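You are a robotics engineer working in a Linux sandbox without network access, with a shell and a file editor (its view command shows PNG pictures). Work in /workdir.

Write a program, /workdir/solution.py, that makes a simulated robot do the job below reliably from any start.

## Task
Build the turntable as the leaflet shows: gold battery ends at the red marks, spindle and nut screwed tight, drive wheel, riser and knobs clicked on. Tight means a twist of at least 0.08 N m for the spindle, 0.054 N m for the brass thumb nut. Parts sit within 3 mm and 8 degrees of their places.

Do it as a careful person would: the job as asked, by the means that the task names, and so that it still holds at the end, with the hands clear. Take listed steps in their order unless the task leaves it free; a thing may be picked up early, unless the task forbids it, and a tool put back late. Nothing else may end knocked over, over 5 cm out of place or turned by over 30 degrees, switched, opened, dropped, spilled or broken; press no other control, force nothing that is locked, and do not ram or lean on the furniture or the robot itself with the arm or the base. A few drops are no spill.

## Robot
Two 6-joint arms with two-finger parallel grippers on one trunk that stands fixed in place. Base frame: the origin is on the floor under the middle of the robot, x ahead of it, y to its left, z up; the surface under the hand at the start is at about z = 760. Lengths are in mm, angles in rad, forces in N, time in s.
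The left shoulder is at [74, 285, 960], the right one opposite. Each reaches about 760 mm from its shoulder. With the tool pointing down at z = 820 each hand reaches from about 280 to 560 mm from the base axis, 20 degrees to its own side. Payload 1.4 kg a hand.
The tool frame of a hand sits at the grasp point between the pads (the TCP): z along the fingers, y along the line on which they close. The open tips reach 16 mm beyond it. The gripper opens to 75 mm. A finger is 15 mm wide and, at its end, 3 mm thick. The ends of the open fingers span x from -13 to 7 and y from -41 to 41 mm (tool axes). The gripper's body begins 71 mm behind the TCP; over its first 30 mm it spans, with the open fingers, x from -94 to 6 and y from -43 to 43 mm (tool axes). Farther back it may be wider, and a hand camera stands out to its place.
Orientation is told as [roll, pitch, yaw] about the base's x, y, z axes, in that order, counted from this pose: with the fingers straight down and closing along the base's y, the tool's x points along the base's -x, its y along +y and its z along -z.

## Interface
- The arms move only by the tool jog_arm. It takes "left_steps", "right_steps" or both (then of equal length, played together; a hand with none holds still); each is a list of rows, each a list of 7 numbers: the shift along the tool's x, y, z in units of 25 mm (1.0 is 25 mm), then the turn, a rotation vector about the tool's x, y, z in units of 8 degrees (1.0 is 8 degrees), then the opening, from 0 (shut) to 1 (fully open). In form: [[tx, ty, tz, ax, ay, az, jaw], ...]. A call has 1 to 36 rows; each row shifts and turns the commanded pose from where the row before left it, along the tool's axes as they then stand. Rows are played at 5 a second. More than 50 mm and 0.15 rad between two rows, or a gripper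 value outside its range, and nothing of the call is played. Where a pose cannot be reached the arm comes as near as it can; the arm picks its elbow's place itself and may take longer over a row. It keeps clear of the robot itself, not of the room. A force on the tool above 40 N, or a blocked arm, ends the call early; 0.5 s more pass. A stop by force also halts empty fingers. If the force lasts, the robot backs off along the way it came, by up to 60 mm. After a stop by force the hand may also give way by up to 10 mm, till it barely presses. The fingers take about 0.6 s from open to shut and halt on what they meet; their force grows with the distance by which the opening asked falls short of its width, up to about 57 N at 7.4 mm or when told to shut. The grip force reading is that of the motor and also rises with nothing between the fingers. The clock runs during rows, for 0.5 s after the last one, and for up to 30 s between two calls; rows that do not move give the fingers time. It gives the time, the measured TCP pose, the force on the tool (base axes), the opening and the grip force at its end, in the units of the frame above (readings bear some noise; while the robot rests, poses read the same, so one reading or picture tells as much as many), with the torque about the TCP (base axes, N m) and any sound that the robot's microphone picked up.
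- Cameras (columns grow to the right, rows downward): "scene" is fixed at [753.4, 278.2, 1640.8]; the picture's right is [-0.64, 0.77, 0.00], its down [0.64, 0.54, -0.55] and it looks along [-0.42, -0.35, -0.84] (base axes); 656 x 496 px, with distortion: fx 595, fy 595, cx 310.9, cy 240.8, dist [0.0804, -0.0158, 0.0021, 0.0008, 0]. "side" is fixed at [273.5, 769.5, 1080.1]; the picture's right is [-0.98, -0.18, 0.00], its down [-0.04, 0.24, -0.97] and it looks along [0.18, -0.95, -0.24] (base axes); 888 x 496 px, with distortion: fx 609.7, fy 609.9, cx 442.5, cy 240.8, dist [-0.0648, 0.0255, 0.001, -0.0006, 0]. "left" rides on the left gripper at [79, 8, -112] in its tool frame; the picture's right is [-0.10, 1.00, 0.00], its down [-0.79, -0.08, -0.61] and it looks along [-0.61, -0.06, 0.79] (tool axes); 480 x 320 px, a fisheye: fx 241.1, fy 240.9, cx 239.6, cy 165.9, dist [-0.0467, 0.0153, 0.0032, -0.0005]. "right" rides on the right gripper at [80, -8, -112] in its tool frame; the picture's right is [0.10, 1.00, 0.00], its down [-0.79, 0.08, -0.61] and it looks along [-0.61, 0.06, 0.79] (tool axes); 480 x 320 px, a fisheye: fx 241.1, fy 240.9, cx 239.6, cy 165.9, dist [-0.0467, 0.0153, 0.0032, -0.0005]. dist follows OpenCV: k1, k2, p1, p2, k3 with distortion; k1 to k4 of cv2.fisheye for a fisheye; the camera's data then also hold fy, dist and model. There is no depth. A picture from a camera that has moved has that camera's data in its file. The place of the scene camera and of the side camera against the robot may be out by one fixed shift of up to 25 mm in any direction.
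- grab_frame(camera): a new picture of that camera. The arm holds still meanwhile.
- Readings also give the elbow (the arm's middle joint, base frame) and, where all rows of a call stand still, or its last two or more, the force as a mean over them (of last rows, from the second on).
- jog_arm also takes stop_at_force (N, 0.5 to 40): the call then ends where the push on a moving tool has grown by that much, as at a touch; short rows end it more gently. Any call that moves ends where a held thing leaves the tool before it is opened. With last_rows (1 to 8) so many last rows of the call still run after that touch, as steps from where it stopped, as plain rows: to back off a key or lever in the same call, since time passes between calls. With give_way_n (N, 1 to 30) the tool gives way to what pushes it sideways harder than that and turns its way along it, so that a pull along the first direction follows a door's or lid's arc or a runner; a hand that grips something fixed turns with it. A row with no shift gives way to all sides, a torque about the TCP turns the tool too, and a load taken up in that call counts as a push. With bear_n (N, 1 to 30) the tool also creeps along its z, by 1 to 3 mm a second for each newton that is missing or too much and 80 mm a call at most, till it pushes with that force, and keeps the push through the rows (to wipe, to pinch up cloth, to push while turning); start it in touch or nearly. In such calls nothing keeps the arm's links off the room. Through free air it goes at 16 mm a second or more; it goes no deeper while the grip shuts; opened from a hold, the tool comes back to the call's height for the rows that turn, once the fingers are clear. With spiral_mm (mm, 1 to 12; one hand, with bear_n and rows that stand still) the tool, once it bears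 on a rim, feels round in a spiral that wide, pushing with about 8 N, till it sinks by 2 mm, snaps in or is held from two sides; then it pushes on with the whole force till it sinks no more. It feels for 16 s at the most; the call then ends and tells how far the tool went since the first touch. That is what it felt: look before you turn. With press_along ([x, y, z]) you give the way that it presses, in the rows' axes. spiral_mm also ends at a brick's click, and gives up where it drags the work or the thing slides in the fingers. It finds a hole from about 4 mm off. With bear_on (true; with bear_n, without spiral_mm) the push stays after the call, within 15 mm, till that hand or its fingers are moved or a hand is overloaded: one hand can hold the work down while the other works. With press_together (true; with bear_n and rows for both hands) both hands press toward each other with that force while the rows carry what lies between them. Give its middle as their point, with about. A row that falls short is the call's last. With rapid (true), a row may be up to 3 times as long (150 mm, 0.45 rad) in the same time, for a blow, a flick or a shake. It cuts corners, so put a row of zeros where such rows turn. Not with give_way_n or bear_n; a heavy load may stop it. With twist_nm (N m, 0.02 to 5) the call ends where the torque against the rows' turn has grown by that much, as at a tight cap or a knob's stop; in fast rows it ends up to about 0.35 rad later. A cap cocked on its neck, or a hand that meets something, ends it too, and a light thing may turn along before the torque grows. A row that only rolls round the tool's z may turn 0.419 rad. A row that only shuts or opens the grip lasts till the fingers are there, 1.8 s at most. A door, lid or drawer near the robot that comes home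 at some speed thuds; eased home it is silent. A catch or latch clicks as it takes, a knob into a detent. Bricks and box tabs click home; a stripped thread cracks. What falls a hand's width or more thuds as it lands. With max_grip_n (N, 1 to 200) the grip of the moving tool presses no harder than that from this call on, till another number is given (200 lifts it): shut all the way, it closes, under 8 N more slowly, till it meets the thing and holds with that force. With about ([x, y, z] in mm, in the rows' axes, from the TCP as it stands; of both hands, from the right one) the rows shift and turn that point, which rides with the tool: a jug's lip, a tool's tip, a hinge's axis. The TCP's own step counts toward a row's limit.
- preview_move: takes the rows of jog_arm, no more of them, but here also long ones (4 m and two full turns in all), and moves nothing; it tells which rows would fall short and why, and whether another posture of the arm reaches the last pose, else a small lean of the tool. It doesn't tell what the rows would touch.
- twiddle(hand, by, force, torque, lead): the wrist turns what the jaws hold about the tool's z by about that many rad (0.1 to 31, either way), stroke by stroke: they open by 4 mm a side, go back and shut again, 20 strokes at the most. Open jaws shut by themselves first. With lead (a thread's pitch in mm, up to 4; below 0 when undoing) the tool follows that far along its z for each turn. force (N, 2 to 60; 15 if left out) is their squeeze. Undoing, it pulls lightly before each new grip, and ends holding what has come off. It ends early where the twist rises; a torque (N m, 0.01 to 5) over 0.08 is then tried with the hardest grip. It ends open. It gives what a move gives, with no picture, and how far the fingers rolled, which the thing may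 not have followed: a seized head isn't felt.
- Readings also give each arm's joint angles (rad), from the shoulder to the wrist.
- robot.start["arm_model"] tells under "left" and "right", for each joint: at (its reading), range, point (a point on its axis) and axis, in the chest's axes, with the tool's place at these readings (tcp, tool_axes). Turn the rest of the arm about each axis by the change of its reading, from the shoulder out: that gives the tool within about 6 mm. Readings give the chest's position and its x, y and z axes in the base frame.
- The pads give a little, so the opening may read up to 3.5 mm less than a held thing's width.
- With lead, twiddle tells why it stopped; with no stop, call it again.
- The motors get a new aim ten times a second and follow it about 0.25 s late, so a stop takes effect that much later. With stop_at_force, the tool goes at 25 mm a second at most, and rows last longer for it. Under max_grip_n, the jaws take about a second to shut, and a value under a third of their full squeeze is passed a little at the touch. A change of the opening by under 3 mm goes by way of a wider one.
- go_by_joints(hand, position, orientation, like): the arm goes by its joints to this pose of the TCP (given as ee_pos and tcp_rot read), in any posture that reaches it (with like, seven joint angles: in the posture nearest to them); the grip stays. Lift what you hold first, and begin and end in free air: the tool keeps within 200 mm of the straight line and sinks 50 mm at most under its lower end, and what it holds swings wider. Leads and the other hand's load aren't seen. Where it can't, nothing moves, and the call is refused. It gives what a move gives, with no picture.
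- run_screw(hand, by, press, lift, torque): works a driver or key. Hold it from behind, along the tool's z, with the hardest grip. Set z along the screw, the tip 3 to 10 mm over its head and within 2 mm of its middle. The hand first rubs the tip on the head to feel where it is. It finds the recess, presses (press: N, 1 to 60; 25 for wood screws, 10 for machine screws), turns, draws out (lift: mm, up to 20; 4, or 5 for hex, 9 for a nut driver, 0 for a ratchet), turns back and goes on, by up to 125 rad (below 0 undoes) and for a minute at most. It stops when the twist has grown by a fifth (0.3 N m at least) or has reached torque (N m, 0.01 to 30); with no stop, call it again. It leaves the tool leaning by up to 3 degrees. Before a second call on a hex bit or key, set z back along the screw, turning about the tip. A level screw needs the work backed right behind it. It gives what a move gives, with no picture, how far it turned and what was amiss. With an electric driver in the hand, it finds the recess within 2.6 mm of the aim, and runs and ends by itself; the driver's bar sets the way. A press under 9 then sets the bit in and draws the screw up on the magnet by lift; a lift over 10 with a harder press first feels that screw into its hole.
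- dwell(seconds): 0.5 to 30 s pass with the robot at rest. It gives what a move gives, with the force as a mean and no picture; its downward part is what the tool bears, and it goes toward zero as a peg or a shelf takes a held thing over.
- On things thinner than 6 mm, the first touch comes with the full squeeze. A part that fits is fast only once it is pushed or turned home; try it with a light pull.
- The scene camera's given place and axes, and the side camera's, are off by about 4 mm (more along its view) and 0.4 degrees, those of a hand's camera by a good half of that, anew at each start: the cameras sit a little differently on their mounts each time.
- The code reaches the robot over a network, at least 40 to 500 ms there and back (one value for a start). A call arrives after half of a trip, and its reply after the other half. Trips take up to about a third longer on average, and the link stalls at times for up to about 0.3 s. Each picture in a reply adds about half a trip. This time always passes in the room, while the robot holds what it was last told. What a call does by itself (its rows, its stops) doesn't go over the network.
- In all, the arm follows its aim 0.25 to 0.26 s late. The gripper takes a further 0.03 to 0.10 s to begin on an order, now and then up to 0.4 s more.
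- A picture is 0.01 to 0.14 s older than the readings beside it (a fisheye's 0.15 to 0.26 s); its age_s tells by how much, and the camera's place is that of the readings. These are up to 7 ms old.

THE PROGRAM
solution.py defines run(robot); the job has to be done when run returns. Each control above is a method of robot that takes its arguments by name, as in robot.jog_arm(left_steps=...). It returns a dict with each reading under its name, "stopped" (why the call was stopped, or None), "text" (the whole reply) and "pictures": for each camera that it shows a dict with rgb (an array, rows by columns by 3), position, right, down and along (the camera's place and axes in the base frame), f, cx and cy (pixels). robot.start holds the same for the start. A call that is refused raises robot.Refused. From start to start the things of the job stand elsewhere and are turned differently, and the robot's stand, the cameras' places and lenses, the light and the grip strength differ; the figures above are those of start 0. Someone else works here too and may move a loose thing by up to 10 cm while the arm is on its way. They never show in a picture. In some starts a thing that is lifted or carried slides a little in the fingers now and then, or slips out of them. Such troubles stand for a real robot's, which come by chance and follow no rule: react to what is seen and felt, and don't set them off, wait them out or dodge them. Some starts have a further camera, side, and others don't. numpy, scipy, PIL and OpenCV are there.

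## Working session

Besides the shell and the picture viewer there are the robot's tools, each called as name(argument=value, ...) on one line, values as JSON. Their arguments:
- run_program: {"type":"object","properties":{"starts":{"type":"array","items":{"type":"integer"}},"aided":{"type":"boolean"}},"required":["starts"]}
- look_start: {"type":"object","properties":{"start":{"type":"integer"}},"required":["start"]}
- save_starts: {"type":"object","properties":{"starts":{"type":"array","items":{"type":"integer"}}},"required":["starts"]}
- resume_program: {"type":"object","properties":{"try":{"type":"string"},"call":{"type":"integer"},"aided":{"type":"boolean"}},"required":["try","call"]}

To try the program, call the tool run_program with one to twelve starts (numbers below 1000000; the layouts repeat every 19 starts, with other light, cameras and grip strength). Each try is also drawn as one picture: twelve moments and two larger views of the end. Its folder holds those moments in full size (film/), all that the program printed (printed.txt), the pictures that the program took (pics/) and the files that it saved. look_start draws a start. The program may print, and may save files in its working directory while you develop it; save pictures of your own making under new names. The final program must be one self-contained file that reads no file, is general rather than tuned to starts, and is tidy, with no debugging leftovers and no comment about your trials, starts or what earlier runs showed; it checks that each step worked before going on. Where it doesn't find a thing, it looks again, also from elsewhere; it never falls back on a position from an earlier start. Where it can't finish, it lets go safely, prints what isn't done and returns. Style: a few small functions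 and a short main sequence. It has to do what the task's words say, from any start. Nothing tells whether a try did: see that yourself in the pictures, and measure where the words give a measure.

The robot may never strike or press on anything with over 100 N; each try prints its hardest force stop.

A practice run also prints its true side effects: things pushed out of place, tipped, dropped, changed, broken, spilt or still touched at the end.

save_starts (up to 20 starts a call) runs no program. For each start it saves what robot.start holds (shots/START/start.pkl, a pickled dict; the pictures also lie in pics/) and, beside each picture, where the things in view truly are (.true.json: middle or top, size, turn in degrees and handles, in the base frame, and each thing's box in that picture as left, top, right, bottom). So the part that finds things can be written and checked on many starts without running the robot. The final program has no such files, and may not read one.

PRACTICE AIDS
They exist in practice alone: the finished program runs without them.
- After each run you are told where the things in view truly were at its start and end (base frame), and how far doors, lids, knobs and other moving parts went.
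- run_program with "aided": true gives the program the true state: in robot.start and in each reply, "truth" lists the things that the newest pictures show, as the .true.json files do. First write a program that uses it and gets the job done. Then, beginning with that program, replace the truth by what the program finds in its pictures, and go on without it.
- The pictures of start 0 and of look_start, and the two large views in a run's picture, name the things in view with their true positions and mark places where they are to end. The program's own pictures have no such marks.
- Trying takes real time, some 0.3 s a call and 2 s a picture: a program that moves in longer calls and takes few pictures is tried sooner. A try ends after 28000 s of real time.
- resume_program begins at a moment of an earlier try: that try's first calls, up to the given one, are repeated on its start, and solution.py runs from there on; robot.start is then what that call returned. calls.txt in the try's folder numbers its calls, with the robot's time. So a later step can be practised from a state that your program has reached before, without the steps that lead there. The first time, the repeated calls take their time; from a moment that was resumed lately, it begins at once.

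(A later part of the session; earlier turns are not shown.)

```bash
cd /workdir; cat src/c_kit.py src/d_arm.py
```

```text
from b_vision import *


# ---------------------------------------------------------------- the kit

TABLE_TOP, MAT_TOP, FLOOR = 760, 9, 19
MAT_HALF = np.array([118.5, 348, 0])
LYING, DOWN = spin(Y, 90), spin(Y, 180)
TIP, PAD, OPEN = 16, 12 * Z, 75
ROLLER_STANDS = [pose((81.5, y, 22.5)) @ LYING for y in (-142, -198, -254, -310)]
BATTERY_STANDS = [pose((-72.7, y, 18.7)) @ LYING for y in (-141, -193)]


def forks(frame, foot, top, apart, colour):
    """The two notched uprights that carry a roller's axle."""
    return [box(span(x, 2.6), ys, zs, colour, frame) for x in (apart, -apart) for ys, zs in
            (((-5.8, 5.8), (foot, top - 5.5)), ((2.7, 5.8), (top - 5.5, top)), ((-5.8, -2.7), (top - 5.5, top)))]


def cradle(x, y, foot, top, apart, colour):
    """The four ribs that hold a battery."""
    return [box(span(x + along, 5.5), span(y + aside, 2.6), (foot, top), colour)
            for along in (18, -18) for aside in (apart, -apart)]


def make_room(frame):
    """The table and the leaflet's easel behind the mat."""
    easel = [(x + 0.55 * z, y, z) for x in (150, 300) for y in (-340, 340) for z in (0, 330)]
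    return Thing("room", [box((-300, 300), (-600, 600), (-30, 0), TABLE), Block(easel, WHITE)], frame)


def make_stand():
    """The beam that carries the arms and their feet, from the point between the shoulders."""
    feet = [Tube(50, -98, 50, BLACK, y=y) for y in (300, -300)]
    return Thing("stand", [box((-100, 100), (-440, 440), (-180, -98), BLACK), *feet])


def make_mat(frame):
    solids = [box((-118.3, 116.9), span(0.4, 694.8), (8, MAT_TOP), GREEN),
              box((-118.9, 117.5), span(0.4, 696), (0, 8), WOOD),
              box(span(7.7, 12), span(-312, 47), (MAT_TOP, 18), WOOD),
              Tube(7.9, 11, 22, WOOD, 4.1, 7.4, -252), Tube(7.9, MAT_TOP, 11, WOOD, 0, 7.4, -252)]
    solids += [Tube(6, MAT_TOP, 17, WOOD, x=-92.2, y=y) for y in (140, 195)]
    for stand in ROLLER_STANDS:
        solids += forks(pose(stand[:3, 3] * (1, 1, 0)), MAT_TOP, 27, 7.5, WOOD)
    for stand in BATTERY_STANDS:
        solids += cradle(*stand[:2, 3], MAT_TOP, 17, 10, WOOD)
    return Thing("mat", solids, frame)


def make_base(frame):
    solids = [Tube(85.8, 14.1, 28.9, WHITE, 82.8), Tube(83.8, 15, FLOOR, WHITE),
              box((-120, -84), (-47.9, 47.9), (14.1, 27.6), WHITE),
              Tube(10.7, FLOOR, 30.5, BRASS, 5), Tube(15.3, FLOOR, 24.8, BLACK, 12.4, x=60),
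              box(span(-50, 9.6), span(0, 47.4), (FLOOR, 26.2), BLACK)]
    for side in (1, -1):
        solids += [Tube(5.3, FLOOR, FLOOR + 0.1, RED, x=-19 * side, y=54 * side),
                   Tube(2.7, 27.6, 38.1, STEEL, x=-101, y=24 * side), *cradle(0, 36 * side, FLOOR, 26.4, 9, BLACK)]
        solids += [box(span(x, 1), span(36 * side, 10), (FLOOR, 33.5), WHITE) for x in (26.2, -26.2)]
    for angle in (45, 135, 225, 315):
        solids += forks(spin(Z, angle) @ pose(58 * X), FLOOR, 39.8, 7.1, BLACK)
    return Thing("base", solids, frame)


class Part(Thing):
    """A part, built round its own z, with its `site` on the base and the `depth` by which it goes in there.

    It is gripped across `width`: a part that stands with the fingertips down to `grip` over its foot,
    a part that lies (`grip` is None) at its middle. It is pushed home with `push` N or screwed to `twist` N m."""

    def __init__(self, name, solids, site, depth, width, grip=None, stand=None, push=4, twist=None):
        super().__init__(name, solids, None)
        self.site, self.depth, self.width, self.stand, self.push, self.twist = site, depth, width, stand, push, twist
        self.points = np.vstack([solid.points for solid in solids])
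        self.middle = (self.points[:, 2].min() + self.points[:, 2].max()) / 2 * Z
        self.bulk, self.size = np.percentile(np.linalg.norm(self.points - self.middle, axis=1), (50, 100))
        turns = [spin(Z, angle) for angle in range(0, 360, 10)]
        grips = [self.grip_at(grip, angle) for angle in range(-180, 180, 5)]
        if name == "roller":
            turns += [turn @ DOWN for turn in turns]
        if name == "board":
            turns, grips = turns[:1], grips + [spin(Z, 180) @ each for each in grips]
        self.holds = np.array(turns) @ np.array(grips)[:, None]

    def grip_at(self, grip, angle):
        """The tool's pose on the part when it is tilted by this angle about the line between its pads."""
        aside = np.clip((45 - (45 - angle) % 90) / 11, -2.3, 2.3)
        tool = spin(Y, 180 - angle) @ pose(-PAD - aside * X)
        if grip is None:
            return tool
        corners = apply(tool, [(-6, 0, TIP), (6.5, 0, TIP)])[:, 2]
        return raised(tool, grip - corners.min() if abs(angle) <= 90 else self.points[:, 2].max() - grip - corners.max())

    def attitudes(self, step):
        """The poses in which the part may rest on a flat ground with its middle over the origin, upright first."""
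        tilts = [spin(Y, angle) @ pose(-self.middle) for angle in range(-1, 361 if self.name == "board" else 182)]
        heights = [-apply(tilt, self.points)[:, 2].min() for tilt in tilts]
        return [raised(spin(Z, angle) @ tilts[i], heights[i]) for i in range(1, len(tilts) - 1)
                if i == 1 or heights[i] < min(heights[i - 1], heights[i + 1], min(heights) + 7.1)
                for angle in range(0, 360, step if self.name == "board" or abs(tilts[i][2, 2]) < 0.99 else 360)]


def make_parts():
    """The parts in the leaflet's order."""
    roller = [Tube(10.8, -4.1, 4.1, ORANGE), Tube(1.6, -13, 13, STEEL)]
    battery = [Tube(6.7, -24.2, 10.6, BLACK), Tube(6.7, 10.6, 24.2, BRASS)]
    board = [box(span(0, 1.6), span(0, 39.6), (0, 25.6), PINE), box((-4.2, 0), (-13.2, -4.8), (10, 21.5), BLUE),
             box((-2.4, 0), (3.5, 15), (11.2, 19.8), BLACK), box((-0.9, 0), (-17.3, 17.3), (0, 6), GILT)]
    motor = [Tube(11.7, 1.3, 5, RED), Tube(10.5, 0, 2, RED), Tube(11.7, 5, 15.6, STEEL), Tube(11.7, 15.6, 15.7, POLISH), Tube(1.3, 15.6, 25, STEEL)]
    wheel = [Tube(14.6, 0, 9.4, BLACK), Tube(9.9, 8, 9.5, YELLOW)]
    spindle = [Tube(10, 10.7, 20.9, STEEL), Tube(10, 20.9, 21, POLISH), Tube(3.9, 0, 60, STEEL)]
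    bearing = [Tube(10.8, 0, 7, STEEL, 4), Tube(9, 6, 7.1, RED, 6)]
    platter = [Tube(78.7, 0, 13.6, SLATE), Tube(19.6, 13.6, 25.6, BLACK, 4.2)]
    nut = [Tube(11.9, 0, 11.9, BRONZE, 4.2), Tube(11.85, 11, 12, BRASS, 4.25)]
    knob = [Tube(9, 0, 7, LEAD), Tube(8.6, 7, 14.5, LEAD), Tube(8.55, 14, 14.6, GREY)]
    riser = [Tube(24.5, 0, 35, WHITE), Tube(21.9, 30, 35.1, SLATE)]
    return [*(Part("roller", roller, spin(Z, angle) @ pose((58, 0, 37)) @ LYING, 14, 22, stand=stand)
              for angle, stand in zip((45, 135, 315, 225), ROLLER_STANDS)),
            *(Part("battery", battery, spin(Z, angle) @ pose((0, -36, 26)) @ LYING, 14.5, 14, stand=stand, push=8)
              for angle, stand in zip((180, 0), BATTERY_STANDS)),
            Part("board", board, pose((-50.5, 0, 20)), 7, 40, 12, pose((7.5, -312, 11)), push=8),
            Part("motor", motor, pose((60, 0, FLOOR)), 6, 24, 8, push=8),
            Part("wheel", wheel, pose((60, 0, 36)), 8, 30, 2, push=15),
            Part("spindle", spindle, pose(20 * Z), 11, 21, 14, twist=0.08),
            Part("bearing", bearing, pose(41.5 * Z), 38.5, 22, 0.5, pose((-92.2, 140, 17))),
            Part("platter", platter, pose(39 * Z), 30, 40, 16),
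            Part("washer", [Tube(9.8, 0, 4, BLUE, 4)], pose(65 * Z), 15, 20, 0.5, pose((-92.2, 195, 17))),
            Part("nut", nut, pose(70 * Z), 10, 24, 3, twist=0.054),
            *(Part("knob", knob, pose((-101, y, 30)), 8, 19, 4, push=15) for y in (24, -24)),
            Part("riser", riser, pose(53 * Z), 12, 49, 18, push=15)]
from c_kit import *


# ---------------------------------------------------------------- the arms

AXES = np.array([Z, Y, Y, Y, X, Z])
LINKS = np.array([(20, 0, 0), (0, 0, 264), (245, 0, 60), (0, 0, -74), (0, 0, 0), (-44, 0, -166.3)])
LOWEST, HIGHEST = np.radians([(-100, -15, -68, -175, -85, -115), (100, 115, 70, -5, 85, 115)])
STIFFNESS = np.array([80, 80, 80, 10, 10, 10]) * 1000.0
LAG = np.radians([0.44, 0.76, 0.47, 0.35, 0.38, 0.4])
BACKLASH, WINDUP = np.radians([0.12, 0, 0, 0, 0.04, 0.04]), np.array([0.1, 0.09, 0.04, 0.05, 0.05, 0.05])
TRIMMERS = [1, 3, 4]


def forward(joints):
    """The tool's pose, from the shoulder."""
    frame = np.eye(4)
    for axis, link, angle in zip(AXES, LINKS, joints):
        frame = frame @ pose(turn=axis * angle)
        frame[:3, 3] += frame[:3, :3] @ link
    return frame @ DOWN


def backward(frames):
    """The joint angles for tool poses from the shoulder; the elbow is stretched for those too far away."""
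    axes = frames[..., :3, :3] @ DOWN[:3, :3]
    x, y, z = np.moveaxis(frames[..., :3, 3] - axes @ LINKS[5], -1, 0)
    heading = np.arctan2(y, x)
    turned = (axes[..., 0, :] + 1j * axes[..., 1, :]) * np.exp(-1j * heading)[..., None]
    pitch = np.arctan2(turned.real[..., 2], axes[..., 2, 2])
    wrist = z + 1j * (np.hypot(x, y) - LINKS[0, 0]) - LINKS[3, 2] * np.exp(1j * pitch)
    upper, fore = LINKS[1, 2], LINKS[2, 2] + 1j * LINKS[2, 0]
    bend = np.arccos(np.clip((abs(wrist) ** 2 - upper ** 2 - abs(fore) ** 2) / (2 * upper * abs(fore)), -1, 1))
    shoulder, elbow = np.angle(wrist / (upper + abs(fore) * np.exp(1j * bend))), bend - np.angle(fore)
    return np.stack([heading, shoulder, elbow, pitch - shoulder - elbow, -np.arcsin(turned.imag[..., 2].clip(-1, 1)),
                     np.arctan2(turned.imag[..., 0], turned.imag[..., 1])], -1)


def rates(function, values):
    """The twist of a pose for a unit change in each of the values that it depends on."""
    frame = function(values)
    return np.transpose([twist_between(frame, function(values + step)) for step in np.eye(len(values)) * 1e-5]) / 1e-5


def strides(start, end, stride):
    """Into how many rows a move between two poses is to be cut."""
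    twist = twist_between(start, end)
    return int(max(np.linalg.norm(twist[:3]) / stride, np.linalg.norm(twist[3:]) / 0.135)) + 1


@functools.cache
def make_hand(gap, body=False):
    """The gripper at this opening, in the tool's axes: what its own camera sees of it, or its body with the camera."""
    cuts = [(TIP, 5.7, -6, 0, 2.7), (-8, 6.8, -25, 0.7, 6.5), (-18, 6.9, -33.5, 1.2, 9.5),
            (-45, 7.1, -58.5, 2.6, 20.7), (-62, 7.3, -78, 3.5, 26.5)]
    solids = [box((-100, 10), span(0, max(gap + 54, 84)), (-72, -62), BLACK), box((-94, 10), (-43, 43), (-100, -72), BLACK)]
    if body:
        solids += [Tube(32, -200, -100, BLACK, x=-44), box((-14, 70), (-12, 12), (-128, -116), BLACK),
                   Block([(x, y, z) for x, z in ((70, -122), (88, -104), (106, -122), (88, -140)) for y in (-21, 21)], BLACK)]
    else:
        solids += [Block([(x, side * (gap / 2 + y), z) for z, front, back, inner, outer in pair
                          for x in (front, back) for y in (inner, outer)], BLACK)
                   for side in (1, -1) for pair in zip(cuts, cuts[1:])]
    return Thing("hand", solids)


class Mishap(Exception):
    """A step did not go as it should."""


class Arm:
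    """One arm. Its readings are off; `error` holds what its camera has shown about that: for each joint
    an offset, a play that changes as it moves and a sag that grows with its angle, and the shoulder's shift."""

    PLAY = np.radians([0.08, 0.08, 0.1, 0.2, 0.2, 0.2])

    def __init__(self, robot, side):
        self.robot, self.side, self.sign = robot, side, 1 if side == "left" else -1
        self.shoulder = np.add(robot.start["chest position"], (60, 300 * self.sign, 0))
        self.home = backward(pose((215, 120 * self.sign, 70)) @ DOWN)
        self.error, self.heard = np.zeros(21), ""
        self.doubt = np.diag(np.r_[np.radians([3, 1, 1, 4, 4, 4]), self.PLAY, [0.003] * 3, 0.02, 0.02, 0.003, 35, 35, 12] ** 2)
        self.note(robot.start)
        self.seen_at, self.opening = self.joints, OPEN
        self.mount = self.told_mount = inverse(self.frame) @ Picture(robot.start["pictures"][side]).told
        self.mount_twists = []

    def note(self, reply, aim=None):
        """Take in the readings. They come from the motors, which lead the joints where they pull toward an aim."""
        turn = Rotation.from_euler("xyz", reply[f"{self.side}_tcp_rot"]).as_matrix()
        motors = backward(pose(reply[f"{self.side}_ee_pos"] - self.shoulder, turn) @ DOWN)
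        self.aim = motors if aim is None else aim
        self.joints = motors - WINDUP * (self.aim - motors) - BACKLASH * np.tanh((self.aim - motors) / np.radians(0.18))
        self.gap, self.reply = reply[f"{self.side}_finger_gap"], reply
        self.heard += str(reply.get("heard", ""))

    # Where the tool truly is.

    @staticmethod
    def gearing(error):
        leverage = np.eye(6)
        leverage[2, 1] = leverage[3, 1:3] = 1
        return np.eye(6) + error[12:18, None] * leverage

    def tool(self, joints, error=None):
        error = self.error if error is None else error
        return pose(self.shoulder + error[18:]) @ forward(self.gearing(error) @ joints + error[:6] + error[6:12])

    @property
    def frame(self):
        return self.tool(self.joints)

    def solve(self, frames):
        joints = backward(pose(-self.shoulder - self.error[18:]) @ frames)
        return (joints - self.error[:6] - self.error[6:12]) @ np.linalg.inv(self.gearing(self.error)).T

    def strain(self, frames):
        """How near to the ends of their ranges the joints come at these tool poses; infinite beyond them."""
        joints = self.solve(frames)
        slack = np.degrees(np.minimum(joints - LOWEST, HIGHEST - joints).min(-1))
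        elbow = np.degrees(joints[..., 2] - LOWEST[2]) + 8
        return np.where(slack > 2, (15 / slack.clip(1)) ** 2 + (40 / elbow.clip(1)) ** 2, np.inf)

    # The hand's camera.

    def fit_mount(self, data):
        """Find how the camera sits on its mount from where it sees the fingers."""
        picture, hand = Picture(data), make_hand(round(self.gap))
        picture.frame, picture.blind[215:] = self.told_mount, 1
        shifts = shifts_within(8, 8, 8, 2)
        picture.frame = inverse(shifts[Edges(picture, [hand], spacing=4).scores(shifts, 1.5).argmax()]) @ picture.frame
        edges = Edges(picture, [hand])
        edges.align({picture: doubt(2, 0.2)}, (4, 3, 2))
        if edges.share() > 0.6:
            self.mount_twists.append(twist_between(self.told_mount, picture.frame))
            self.mount = nudged(self.told_mount, np.median(self.mount_twists, axis=0))

    def picture(self):
        """A new picture, with the covariance of the pose it is believed to be taken from."""
        data = self.robot.grab_frame(camera=self.side)["pictures"][self.side]
        if self.opening == OPEN and len(self.mount_twists) < 7:
            self.fit_mount(data)
        picture = Picture(data)
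        picture.frame = self.mount
        picture.cover(make_hand(round(self.gap)))
        kept = np.ones(21)
        kept[6:12] = 0.8 * np.exp(-2 * np.linalg.norm(self.joints - self.seen_at))
        self.error, self.doubt, self.seen_at = self.error * kept, self.doubt * np.outer(kept, kept), self.joints
        self.doubt[6:12, 6:12] += np.diag(self.PLAY ** 2 * (1 - kept[6] ** 2))
        picture.frame = self.frame @ self.mount
        self.slopes = rates(lambda error: self.tool(self.joints, error) @ self.mount, self.error)
        return picture, self.slopes @ self.doubt @ self.slopes.T

    def learn(self, camera, before, after):
        """Take in that the last picture put the camera there and narrowed its covariance."""
        gain = self.doubt @ self.slopes.T @ np.linalg.inv(before)
        self.doubt = self.doubt - gain @ (before - after) @ gain.T
        for _ in range(3):
            self.error = self.error + gain @ twist_between(self.frame @ self.mount, camera)

    # Moving.

    def jump(self, joints):
        """Go by the joints to an aim that does not depend on the earlier ones; tells whether the robot could."""
        frame = pose(self.shoulder) @ forward(joints) @ DOWN
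        try:
            self.note(self.robot.go_by_joints(hand=self.side, position=frame[:3, 3].tolist(),
                                              orientation=Rotation.from_matrix(frame[:3, :3]).as_euler("xyz").tolist(),
                                              like=self.reply[f"{self.side}_joint angles"]), joints)
        except self.robot.Refused:
            return False
        return True

    def play(self, path, **options):
        """Aim at each of these joint angles in turn, five a second, with more in between where they are far apart."""
        aims = [self.aim]
        for aim in np.clip(path, LOWEST - 0.05, HIGHEST + 0.05):
            aims += list(np.linspace(aims[-1], aim, 1 + strides(forward(aims[-1]), forward(aim), 40))[1:])
        steps = [inverse(forward(start)) @ forward(end) for start, end in zip(aims, aims[1:])]
        rows = [np.r_[step[:3, 3] / 25, np.degrees(turn_of(step)) / 8, self.opening / OPEN].tolist() for step in steps]
        for first in range(0, len(rows), 36):
            reply = self.robot.jog_arm(**{f"{self.side}_steps": rows[first:first + 36]}, **options)
            trouble = reply["stopped"] or next((key for key in reply if "out of reach" in key), None)
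            self.note(reply, None if trouble else aims[-1])
            if trouble:
                self.jump(self.joints)
                raise Mishap(trouble)

    def follow(self, path, force=0, **options):
        """Take the joints along a path, each aimed ahead by the lag that its friction causes, pushing down with a force."""
        aims = path + LAG * np.clip(np.diff([self.joints, *path], axis=0) / np.radians(0.1), -1, 1)
        self.play(aims + [self.bend(joints, force) for joints in path] if force else aims, **options)

    def line(self, start, end, stride=8):
        """Joint angles along the straight line between two tool poses."""
        parts = np.linspace(0, 1, 1 + strides(start, end, stride))[1:]
        return self.solve(np.array([nudged(start, part * twist_between(start, end)) for part in parts]))

    def glide(self, frame, stride=8):
        self.follow(self.line(self.frame, frame, stride))

    def levers(self, point, joints=None):
        """How far a point of the tool moves for a unit turn of each joint."""
        return rates(lambda angles: self.tool(angles) @ pose(point), self.joints if joints is None else joints)[:3]

    def bend(self, joints, force):
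        """How far the aim must lie beyond the joints for the pads to push straight down with this force."""
        return -force * self.levers(PAD, joints)[2] / STIFFNESS

    def settle(self, frame, point, upright, level):
        """Trim the shoulder and the wrist till a point of the tool is within so many mm of where `frame` has it."""
        stuck = np.zeros(6)
        for _ in range(7):
            levers, step, before = self.levers(point)[:, TRIMMERS], np.zeros(6), self.joints
            turns = np.linalg.solve(levers, apply(frame, point) - apply(self.frame, point))
            step[TRIMMERS] = turns * (abs(turns) * np.linalg.norm(levers, axis=0) > (upright, level, level))
            if not step.any() or stuck.max() > 3:
                return
            stuck *= np.sign(step) == np.sign(self.aim - before)
            aim = np.where(step, before + step + np.sign(step) * LAG * (1 + 0.4 * stuck), self.aim)
            if not self.jump(aim):
                self.play([aim])
            stuck += (self.joints - before) * np.sign(step) < abs(step) / 2

    def press(self, force):
        """Push straight down with this force from where the tool rests, and let up again."""
        rest, bend = self.joints, self.bend(self.joints, force)
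        self.play(rest + np.outer([0.25, 0.5, 0.75, 1, 1, 1], bend))
        self.play(self.joints + np.outer([0.5, 0], bend))

    def open(self, gap):
        self.opening = min(gap, OPEN)
        self.play([self.aim], max_grip_n=200)

    def shut(self, force):
        self.opening = 0
        self.play([self.aim], max_grip_n=force)
```

```bash
cd /workdir; cat src/e_bench.py src/f_plan.py
```

```text
from d_arm import *


# ---------------------------------------------------------------- finding things

SLIDING = doubt((1, 1, 0), (0, 0, 1))


def guess_mat(pictures):
    """The mat's rough pose: a green rectangle with the base on its middle."""
    cell, corner = 6, np.array([0, -800, TABLE_TOP + MAT_TOP])
    ground = corner + cell * np.stack([*np.indices((160, 267)), np.zeros((160, 267))], -1)
    votes = 0
    for picture in pictures:
        pixels = picture.pixels(ground)
        votes = votes + (picture.sample(pixels, np.float32(picture.green)) - 0.2) * picture.shows(pixels)
    best = 0, None
    for angle in sorted(range(-40, 41, 4), key=abs):
        x, y = np.moveaxis((np.stack(np.indices((91, 141)), -1) - (45, 70)) * cell @ spin(Z, angle)[:2, :2], -1, 0)
        shape = 2.0 * ((abs(x) < 118) & (abs(y) < 348) & (np.hypot(x - 17, y) > 86)) - ((abs(x) < 150) & (abs(y) < 400))
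        _, score, _, (column, row) = cv2.minMaxLoc(cv2.filter2D(votes, -1, shape, borderType=cv2.BORDER_CONSTANT))
        if score > best[0]:
            best = score, pose(ground[row, column] - MAT_TOP * Z) @ spin(Z, angle)
    return best[1]


class Bench:
    """What is known of the table: the arms, the mat, the base and the parts."""

    def __init__(self, robot, mat_frame):
        self.arms = [Arm(robot, side) for side in ("left", "right")]
        self.mat, self.base = make_mat(mat_frame), make_base(mat_frame @ pose(16.6 * X))
        self.room, self.stand = make_room(mat_frame), make_stand()
        self.parts, self.album = make_parts(), []
        for part in self.parts:
            if part.stand is not None:
                part.carrier, part.local = self.mat, part.stand

    def things(self, *but):
        """All whose place is known and that is in no hand."""
        return [thing for thing in (self.mat, self.base, *self.parts)
                if thing.local is not None and thing.carrier not in self.arms and thing not in but]

    def obstacles(self, *but):
        left, right = (arm.shoulder + arm.error[18:] for arm in self.arms)
        self.stand.frame = pose((left + right) / 2, Z * np.arctan2(right[0] - left[0], left[1] - right[1]))
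        return [self.room, self.stand, *self.things(*but)]

    def screens(self, *but):
        """All that may hide something from a camera."""
        return self.obstacles(*but)[1:]

    def loads(self, arm):
        return [part for part in self.parts if part.carrier is arm]

    def look(self, arm):
        """A picture from the hand's camera, placed by the kit that it shows; corrects the arm and the base."""
        picture, before = arm.picture()
        best, screens = (0.4, picture.frame, self.base.frame, None), [*self.loads(arm), *self.screens(*self.things())]
        for picture.frame, self.base.frame, slid in self.guesses(picture):
            for reaches in ((10, 8, 6), (7, 5, 4)):
                Edges(picture, self.things(), screens, 5).align({picture: 4 * before, self.base: 9 * slid * SLIDING}, reaches)
            edges = Edges(picture, self.things(), screens)
            after = edges.align({picture: before, self.base: SLIDING / 4})[picture]
            match = min(edges.share(), edges.share(self.base, 60) - 0.1, edges.found.sum() / 100) - 0.08 * slid
            if match > best[0]:
                best = match + 0.03, picture.frame, self.base.frame, after
            if match > 0.6:
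                break
        _, picture.frame, self.base.frame, after = best
        if after is None:
            raise Mishap("the kit is not where the picture should show it")
        arm.learn(picture.frame, before, after)
        self.album = [*self.album[-15:], picture]
        return picture

    def guesses(self, picture):
        """Where the camera and the base may be, and whether the base slid: as believed, or one moved to match the edges."""
        camera, base = picture.frame, self.base.frame
        yield camera, base, False
        yield camera, base, True
        picture.frame, self.base.frame = camera, base
        slides = base @ np.vstack([shifts_within(30, 30, 0, 3) @ spin(Z, angle) for angle in range(-30, 31, 3)]) @ inverse(base)
        slides = slides[np.argsort(-Edges(picture, [self.base], self.things(), 9).scores(slides, 2.5))]
        turns = camera @ poses(0, np.radians(shifts_within(15, 15, 7, 1)[:, :3, 3] * (1, 1, 2))) @ inverse(camera)
        turns = turns[np.argsort(-Edges(picture, self.things(), spacing=9).scores(turns, 2.5))]
        for turn, slide in zip(turns[:15:3], slides[::3]):
            yield inverse(turn) @ camera, base, False
            yield camera, slide @ base, True

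    def grounds(self, part, places):
        """The poses of the ground under the part at these places in the mat's axes; it slopes over the mat's edge."""
        places, eye = places * (1, 1, 0), apply(self.mat.frame, 1e5 * Z)
        rays = unit(apply(self.mat.frame, places) - eye)
        heights = 1e5 + trace(self.things(part), eye, rays)[0][:, None] * rays[:, 2:]
        outward = places - np.clip(places, -MAT_HALF, MAT_HALF)
        beyond, radius = np.linalg.norm(outward, axis=1, keepdims=True), part.width / 2
        lean = MAT_TOP / (beyond + radius) * (beyond < radius - 1)
        return self.mat.frame @ poses(places + Z * np.maximum(lean * radius, heights), np.cross(Z, unit(outward)) * lean)

    def spot(self, picture, part, reach=12):
        """Find just where a part rests that should be in the picture; gives the share of its edges that fit."""
        around = pose(apply(part.frame, part.middle))
        angles = range(-20, 21, 5) if reach and (part.name == "board" or abs(part.frame[2, 2]) < 0.9) else [0]
        slides = around @ np.vstack([shifts_within(reach, reach, 0, 1.2) @ spin(Z, angle) for angle in angles]) @ inverse(around)
        part.frame = slides[Edges(picture, [part], self.screens(part)).scores(slides, 1.2).argmax()] @ part.frame
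        edges = Edges(picture, [part], self.screens(part), 1)
        edges.align({part: SLIDING}, (3, 2))
        return edges.share()

    def spot_in_hand(self, picture, part):
        """Find whether a held part has slid down between the pads or turned about them."""
        tool, believed = part.carrier.frame, part.frame
        ways = np.array([np.r_[2 * Z, 0, 0, 0],
                         np.r_[np.cross(tool[:3, 1], believed[:3, 3] - apply(tool, PAD)), tool[:3, 1]] / 20])
        shares = []
        for freedom, reaches in ((0, (2,)), (1, (7, 4)), (1, (3, 2))):
            edges = Edges(picture, [part], self.things(), 1)
            edges.align({part: freedom * ways.T @ ways}, reaches)
            shares.append(edges.share())
        if shares[-1] < shares[0] + 0.2:
            part.frame = believed
        return max(shares)


def sight(bench, picture, points):
    """How well a picture shows these points: from 1 for straight down to 0 for not at all."""
    eye = picture.frame[:3, 3]
    rays = unit(points - eye)
    return picture.shows(picture.pixels(points)) * np.isinf(trace([bench.stand], eye, rays)[0]) * rays[:, 2] ** 4


def evidence(bench, picture, points, colours):
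    """From -1 to 1, how much more the picture at these points is like one of the colours than like what is known there."""
    eye = picture.frame[:3, 3]
    seen = picture.sample(picture.pixels(points)[None], picture.tints)[0]
    known = np.linalg.norm(seen - tint(trace(bench.screens(), eye, unit(points - eye))[1]), axis=1)
    sought = np.min([np.linalg.norm(seen - tint(colour), axis=1) for colour in colours], axis=0)
    return (known - sought) / (known + sought + 0.1)


def hunches(bench, part, pictures):
    """The places, in the mat's axes, where the pictures show most of the part's colours."""
    places = shifts_within(164, 480, 0, 4)[:, :3, 3] + (-28, 0, 18)
    points, colours = apply(bench.mat.frame, places), {solid.colour for solid in part.solids}
    sights = np.array([sight(bench, picture, points) for picture in pictures])
    votes = np.array([evidence(bench, picture, points, colours).clip(0) for picture in pictures])
    chart = ((sights * votes).sum(0) / (sights.sum(0) + 0.1)).reshape(241, -1)
    bench.chart = chart
    chart = cv2.GaussianBlur(chart, (0, 0), part.bulk / 7) - cv2.GaussianBlur(chart, (0, 0), part.bulk / 2.5)
    peaks = (chart * (chart == cv2.dilate(chart, np.ones((7, 7))))).ravel()
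    return places[np.argsort(-peaks)[:min(8, np.count_nonzero(peaks > max(0.01, peaks.max() / 5)))]]


def best_views(bench, pictures, point):
    """Up to three of the pictures, those that show the ground round a point best."""
    sights = np.array([sight(bench, picture, point + shifts_within(16, 16, 0, 8)[:, :3, 3]) for picture in pictures])
    sights = sights.mean(1) * (sights > 0).mean(1) ** 2
    return [pictures[index] for index in np.argsort(-sights)[:3] if sights[index] > sights.max() / 4]


def likely_poses(bench, part, picture, place):
    """The resting poses near a place in which the part's edges match the picture best, the upright one first."""
    found, reach = [], 10 + 0.4 * part.size
    grounds = bench.grounds(part, place + shifts_within(reach, reach, 0, 1.5)[:, :3, 3])
    for attitude in part.attitudes(15):
        ghost = Thing(part.name, part.solids, grounds[len(grounds) // 2] @ attitude)
        scores = Edges(picture, [ghost], [bench.mat, bench.base], 3).scores(grounds @ attitude @ inverse(ghost.frame), 1.2)
        found.append((scores.max(), grounds[scores.argmax()] @ attitude))
    return [frame for _, frame in found[:1] + sorted(found[1:], key=lambda each: -each[0])[:3]]


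def confirm(bench, part, frame, views, freedom):
    """Fit the part from this pose to some pictures; gives how well its edges and colours then match, and its pose."""
    ghost = Thing(part.name, part.solids, frame)
    for reaches in ((4, 3), (2,)):
        left, matches = freedom, []
        for picture in map(copy.copy, views):
            edges = Edges(picture, [ghost], bench.screens(), 1)
            left = edges.align({ghost: left, picture: doubt(0.4, 0)}, reaches)[ghost]
            eye = picture.frame[:3, 3]
            points = apply(ghost.frame, part.middle) + shifts_within(15, 15, 0, 1)[:, :3, 3] * part.size / 12
            depth, colours = trace([ghost], eye, unit(points - eye))
            matches.append((edges.share(), evidence(bench, picture, points, [colours])[np.isfinite(depth)].mean()))
    return np.sum(matches, axis=0) / (len(matches) + 0.2), ghost.frame
from e_bench import *


# ---------------------------------------------------------------- planning

HOVER, MARGIN, EASY = 28, 12, 9


def effort(arm, tools, lift=0):
    """How awkward the arm finds these tool poses and the same ones lifted; infinite where it cannot take them."""
    tilt = np.degrees(np.arccos(-tools[..., 2, 2].clip(-1, 1)))
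    cost, down = np.full(tilt.shape, np.inf, np.float32), tilt < 62
    cost[down] = 1 + (tilt[down] / 25) ** 2 + 0.8 * arm.strain(tools[down]) + 0.2 * arm.strain(raised(tools[down], lift))
    return cost


def crowding(tool, gap, obstacles):
    """The cost of the hand's nearness to other things; infinite where it would meet them."""
    fingers = clearance(make_hand(gap), tool, obstacles, 5)
    body = clearance(make_hand(gap, True), tool, obstacles, 18) - 5
    return 2 / (fingers + 0.2) + 8 / body - 1 if min(fingers, body) > 0 else np.inf


def cheapest_route(bench, part, stops):
    """The cheapest way to take a part from the first stop to the second, set down at others between where that helps.

    Gives the cost, and for the first leg the arm, the stop where it ends and the holds at both of its ends."""
    lifts = [HOVER, HOVER + part.depth] + [HOVER] * len(stops)
    costs = np.array([np.vstack([effort(arm, stop @ part.holds, lift) for arm in bench.arms]) for stop, lift in zip(stops, lifts)])
    if part.twist:
        costs[1] += 60 / (costs[1] < EASY).sum(1, keepdims=True).clip(1)
    checked, obstacles, grips = set(), bench.obstacles(part), len(part.holds)
    graph = np.zeros((len(stops) + 2 * grips,) * 2)
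    while True:
        graph[:len(stops), len(stops):] = costs.min(2)
        total, after = dijkstra(graph, False, 1, True)
        if np.isinf(total[0]):
            return np.inf, None, None, None, None
        stop, visits = 0, []
        while stop != 1:
            grip, ends = after[stop] - len(stops), (stop, after[after[stop]])
            visits += [(end, grip, costs[end, grip].argmin()) for end in ends]
            stop = ends[1]
        holds = [part.holds[grip % grips, turn] for _, grip, turn in visits]
        if checked.issuperset(visits):
            return total[0], bench.arms[visits[0][1] // grips], visits[1][0], *holds[:2]
        for visit, hold in zip(visits, holds):
            if visit not in checked:
                gap = part.width + (MARGIN // 2 if visit[0] == 1 else MARGIN)
                costs[visit] += crowding(stops[visit[0]] @ hold, gap, obstacles)
        checked.update(visits)


def free_places(bench, part):
    """Places on the mat near the base where there is room to set the part down."""
    places = sorted(shifts_within(90, 300, 0, 30)[:, :3, 3], key=np.linalg.norm)
    room = Thing("room", [Tube(max(part.radii) + 12, MAT_TOP + 2, 60, GREY)])
    free = (place for place in places if clearance(room, bench.mat.frame @ pose(place), bench.things(part), 1) > 0)
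    return np.array(list(itertools.islice(free, 24)))


def plan_leg(bench, part):
    """The arm that takes the part next, its hold on it, the thing that the part goes to and its pose on that."""
    stops = [part.frame, bench.base.frame @ part.site]
    cost, arm, end, hold, last_hold = cheapest_route(bench, part, stops)
    if cost > 20:
        grounds = bench.grounds(part, free_places(bench, part))
        for attitude in part.attitudes(45):
            if abs(attitude[2, 2] - part.site[2, 2]) < 0.1 or (abs(attitude[2, 2]) < 0.2 and part.frame[2, 2] < 0.5):
                stops += list(grounds @ attitude)
        cost, arm, end, hold, last_hold = cheapest_route(bench, part, stops[:2 if part.name == "board" else None])
    if np.isinf(cost):
        raise Mishap("no hand can take it to its place")
    target = bench.base if end == 1 else bench.mat
    return arm, hold, target, inverse(target.frame) @ stops[end] @ last_hold @ inverse(hold)


def room_at(bench, arm, tool, obstacles, enough):
    """How near the hand and its load come to anything with the tool at this pose."""
    gap = round(max(arm.gap, arm.opening))
    for thing in (make_hand(gap), make_hand(gap, True), *bench.loads(arm)):
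        enough = clearance(thing, tool @ thing.local, obstacles, enough)
    return enough


def travel(bench, arm, frame):
    """Take the tool to a pose on the flattest arch that keeps the hand and its load clear."""
    obstacles, joints, ways = bench.obstacles(), arm.solve(frame), []
    count = max(strides(arm.frame, frame, 22), int(abs(joints - arm.joints).max() / 0.12) + 1)
    direct = np.array([arm.tool(each) for each in np.linspace(arm.joints, joints, count + 1)])
    arch = np.minimum(1, 0.4 + np.minimum(np.arange(count + 1), np.arange(count, -1, -1)) / 5)
    for up, ahead in ((0, 0), (20, 0), (45, 0), (45, -50), (45, 50), (90, 0), (90, 80), (150, 0)):
        path = np.clip(arm.solve(poses(np.outer(arch, (ahead, 0, up)), 0 * direct[:, 0, :3]) @ direct), LOWEST, HIGHEST)
        room = 12
        for each in path[1:-1]:
            room = room_at(bench, arm, arm.tool(each), obstacles, room)
        ways.append((room, [*path, joints] if up else path[1:]))
        if room == 12:
            break
    arm.follow(np.array(max(ways, key=lambda way: way[0])[1]))


def make_way(bench, arm=None):
    """Send every other arm home."""
    for other in bench.arms:
        if other is not arm and abs(other.joints - other.home).max() > 0.1:
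            travel(bench, other, other.tool(other.home))


def peer(bench, point, distance=120):
    """Take a picture of a point with the arm that sees it most easily, from above and from elsewhere than the last ones."""
    aims = np.array([spin(Z, yaw) @ spin(Y, 180 - tilt) for yaw in range(-120, 121, 15) for tilt in range(-30, 41, 10)])
    tools, views = pose(point) @ aims @ pose((-35, 0, -distance)), []
    for arm in bench.arms:
        eyes = (tools @ arm.mount)[:, :3, 3]
        costs = effort(arm, tools) + 20 * (1 - unit(eyes - point)[:, 2]) + abs(arm.solve(tools) - arm.joints).max(1)
        costs += sum(4 * np.exp(-((eyes - seen.frame[:3, 3]) ** 2).sum(1) / 80 ** 2) for seen in bench.album[-3:])
        views += [(cost, arm, tool) for cost, tool in zip(costs, tools) if np.isfinite(cost)]
    for _, arm, tool in sorted(views, key=lambda view: view[0]):
        if crowding(tool, OPEN, bench.obstacles()) < 0.1:
            make_way(bench, arm)
            arm.opening = OPEN
            travel(bench, arm, tool)
            return bench.look(arm)
    raise Mishap("no camera can be taken there")
```

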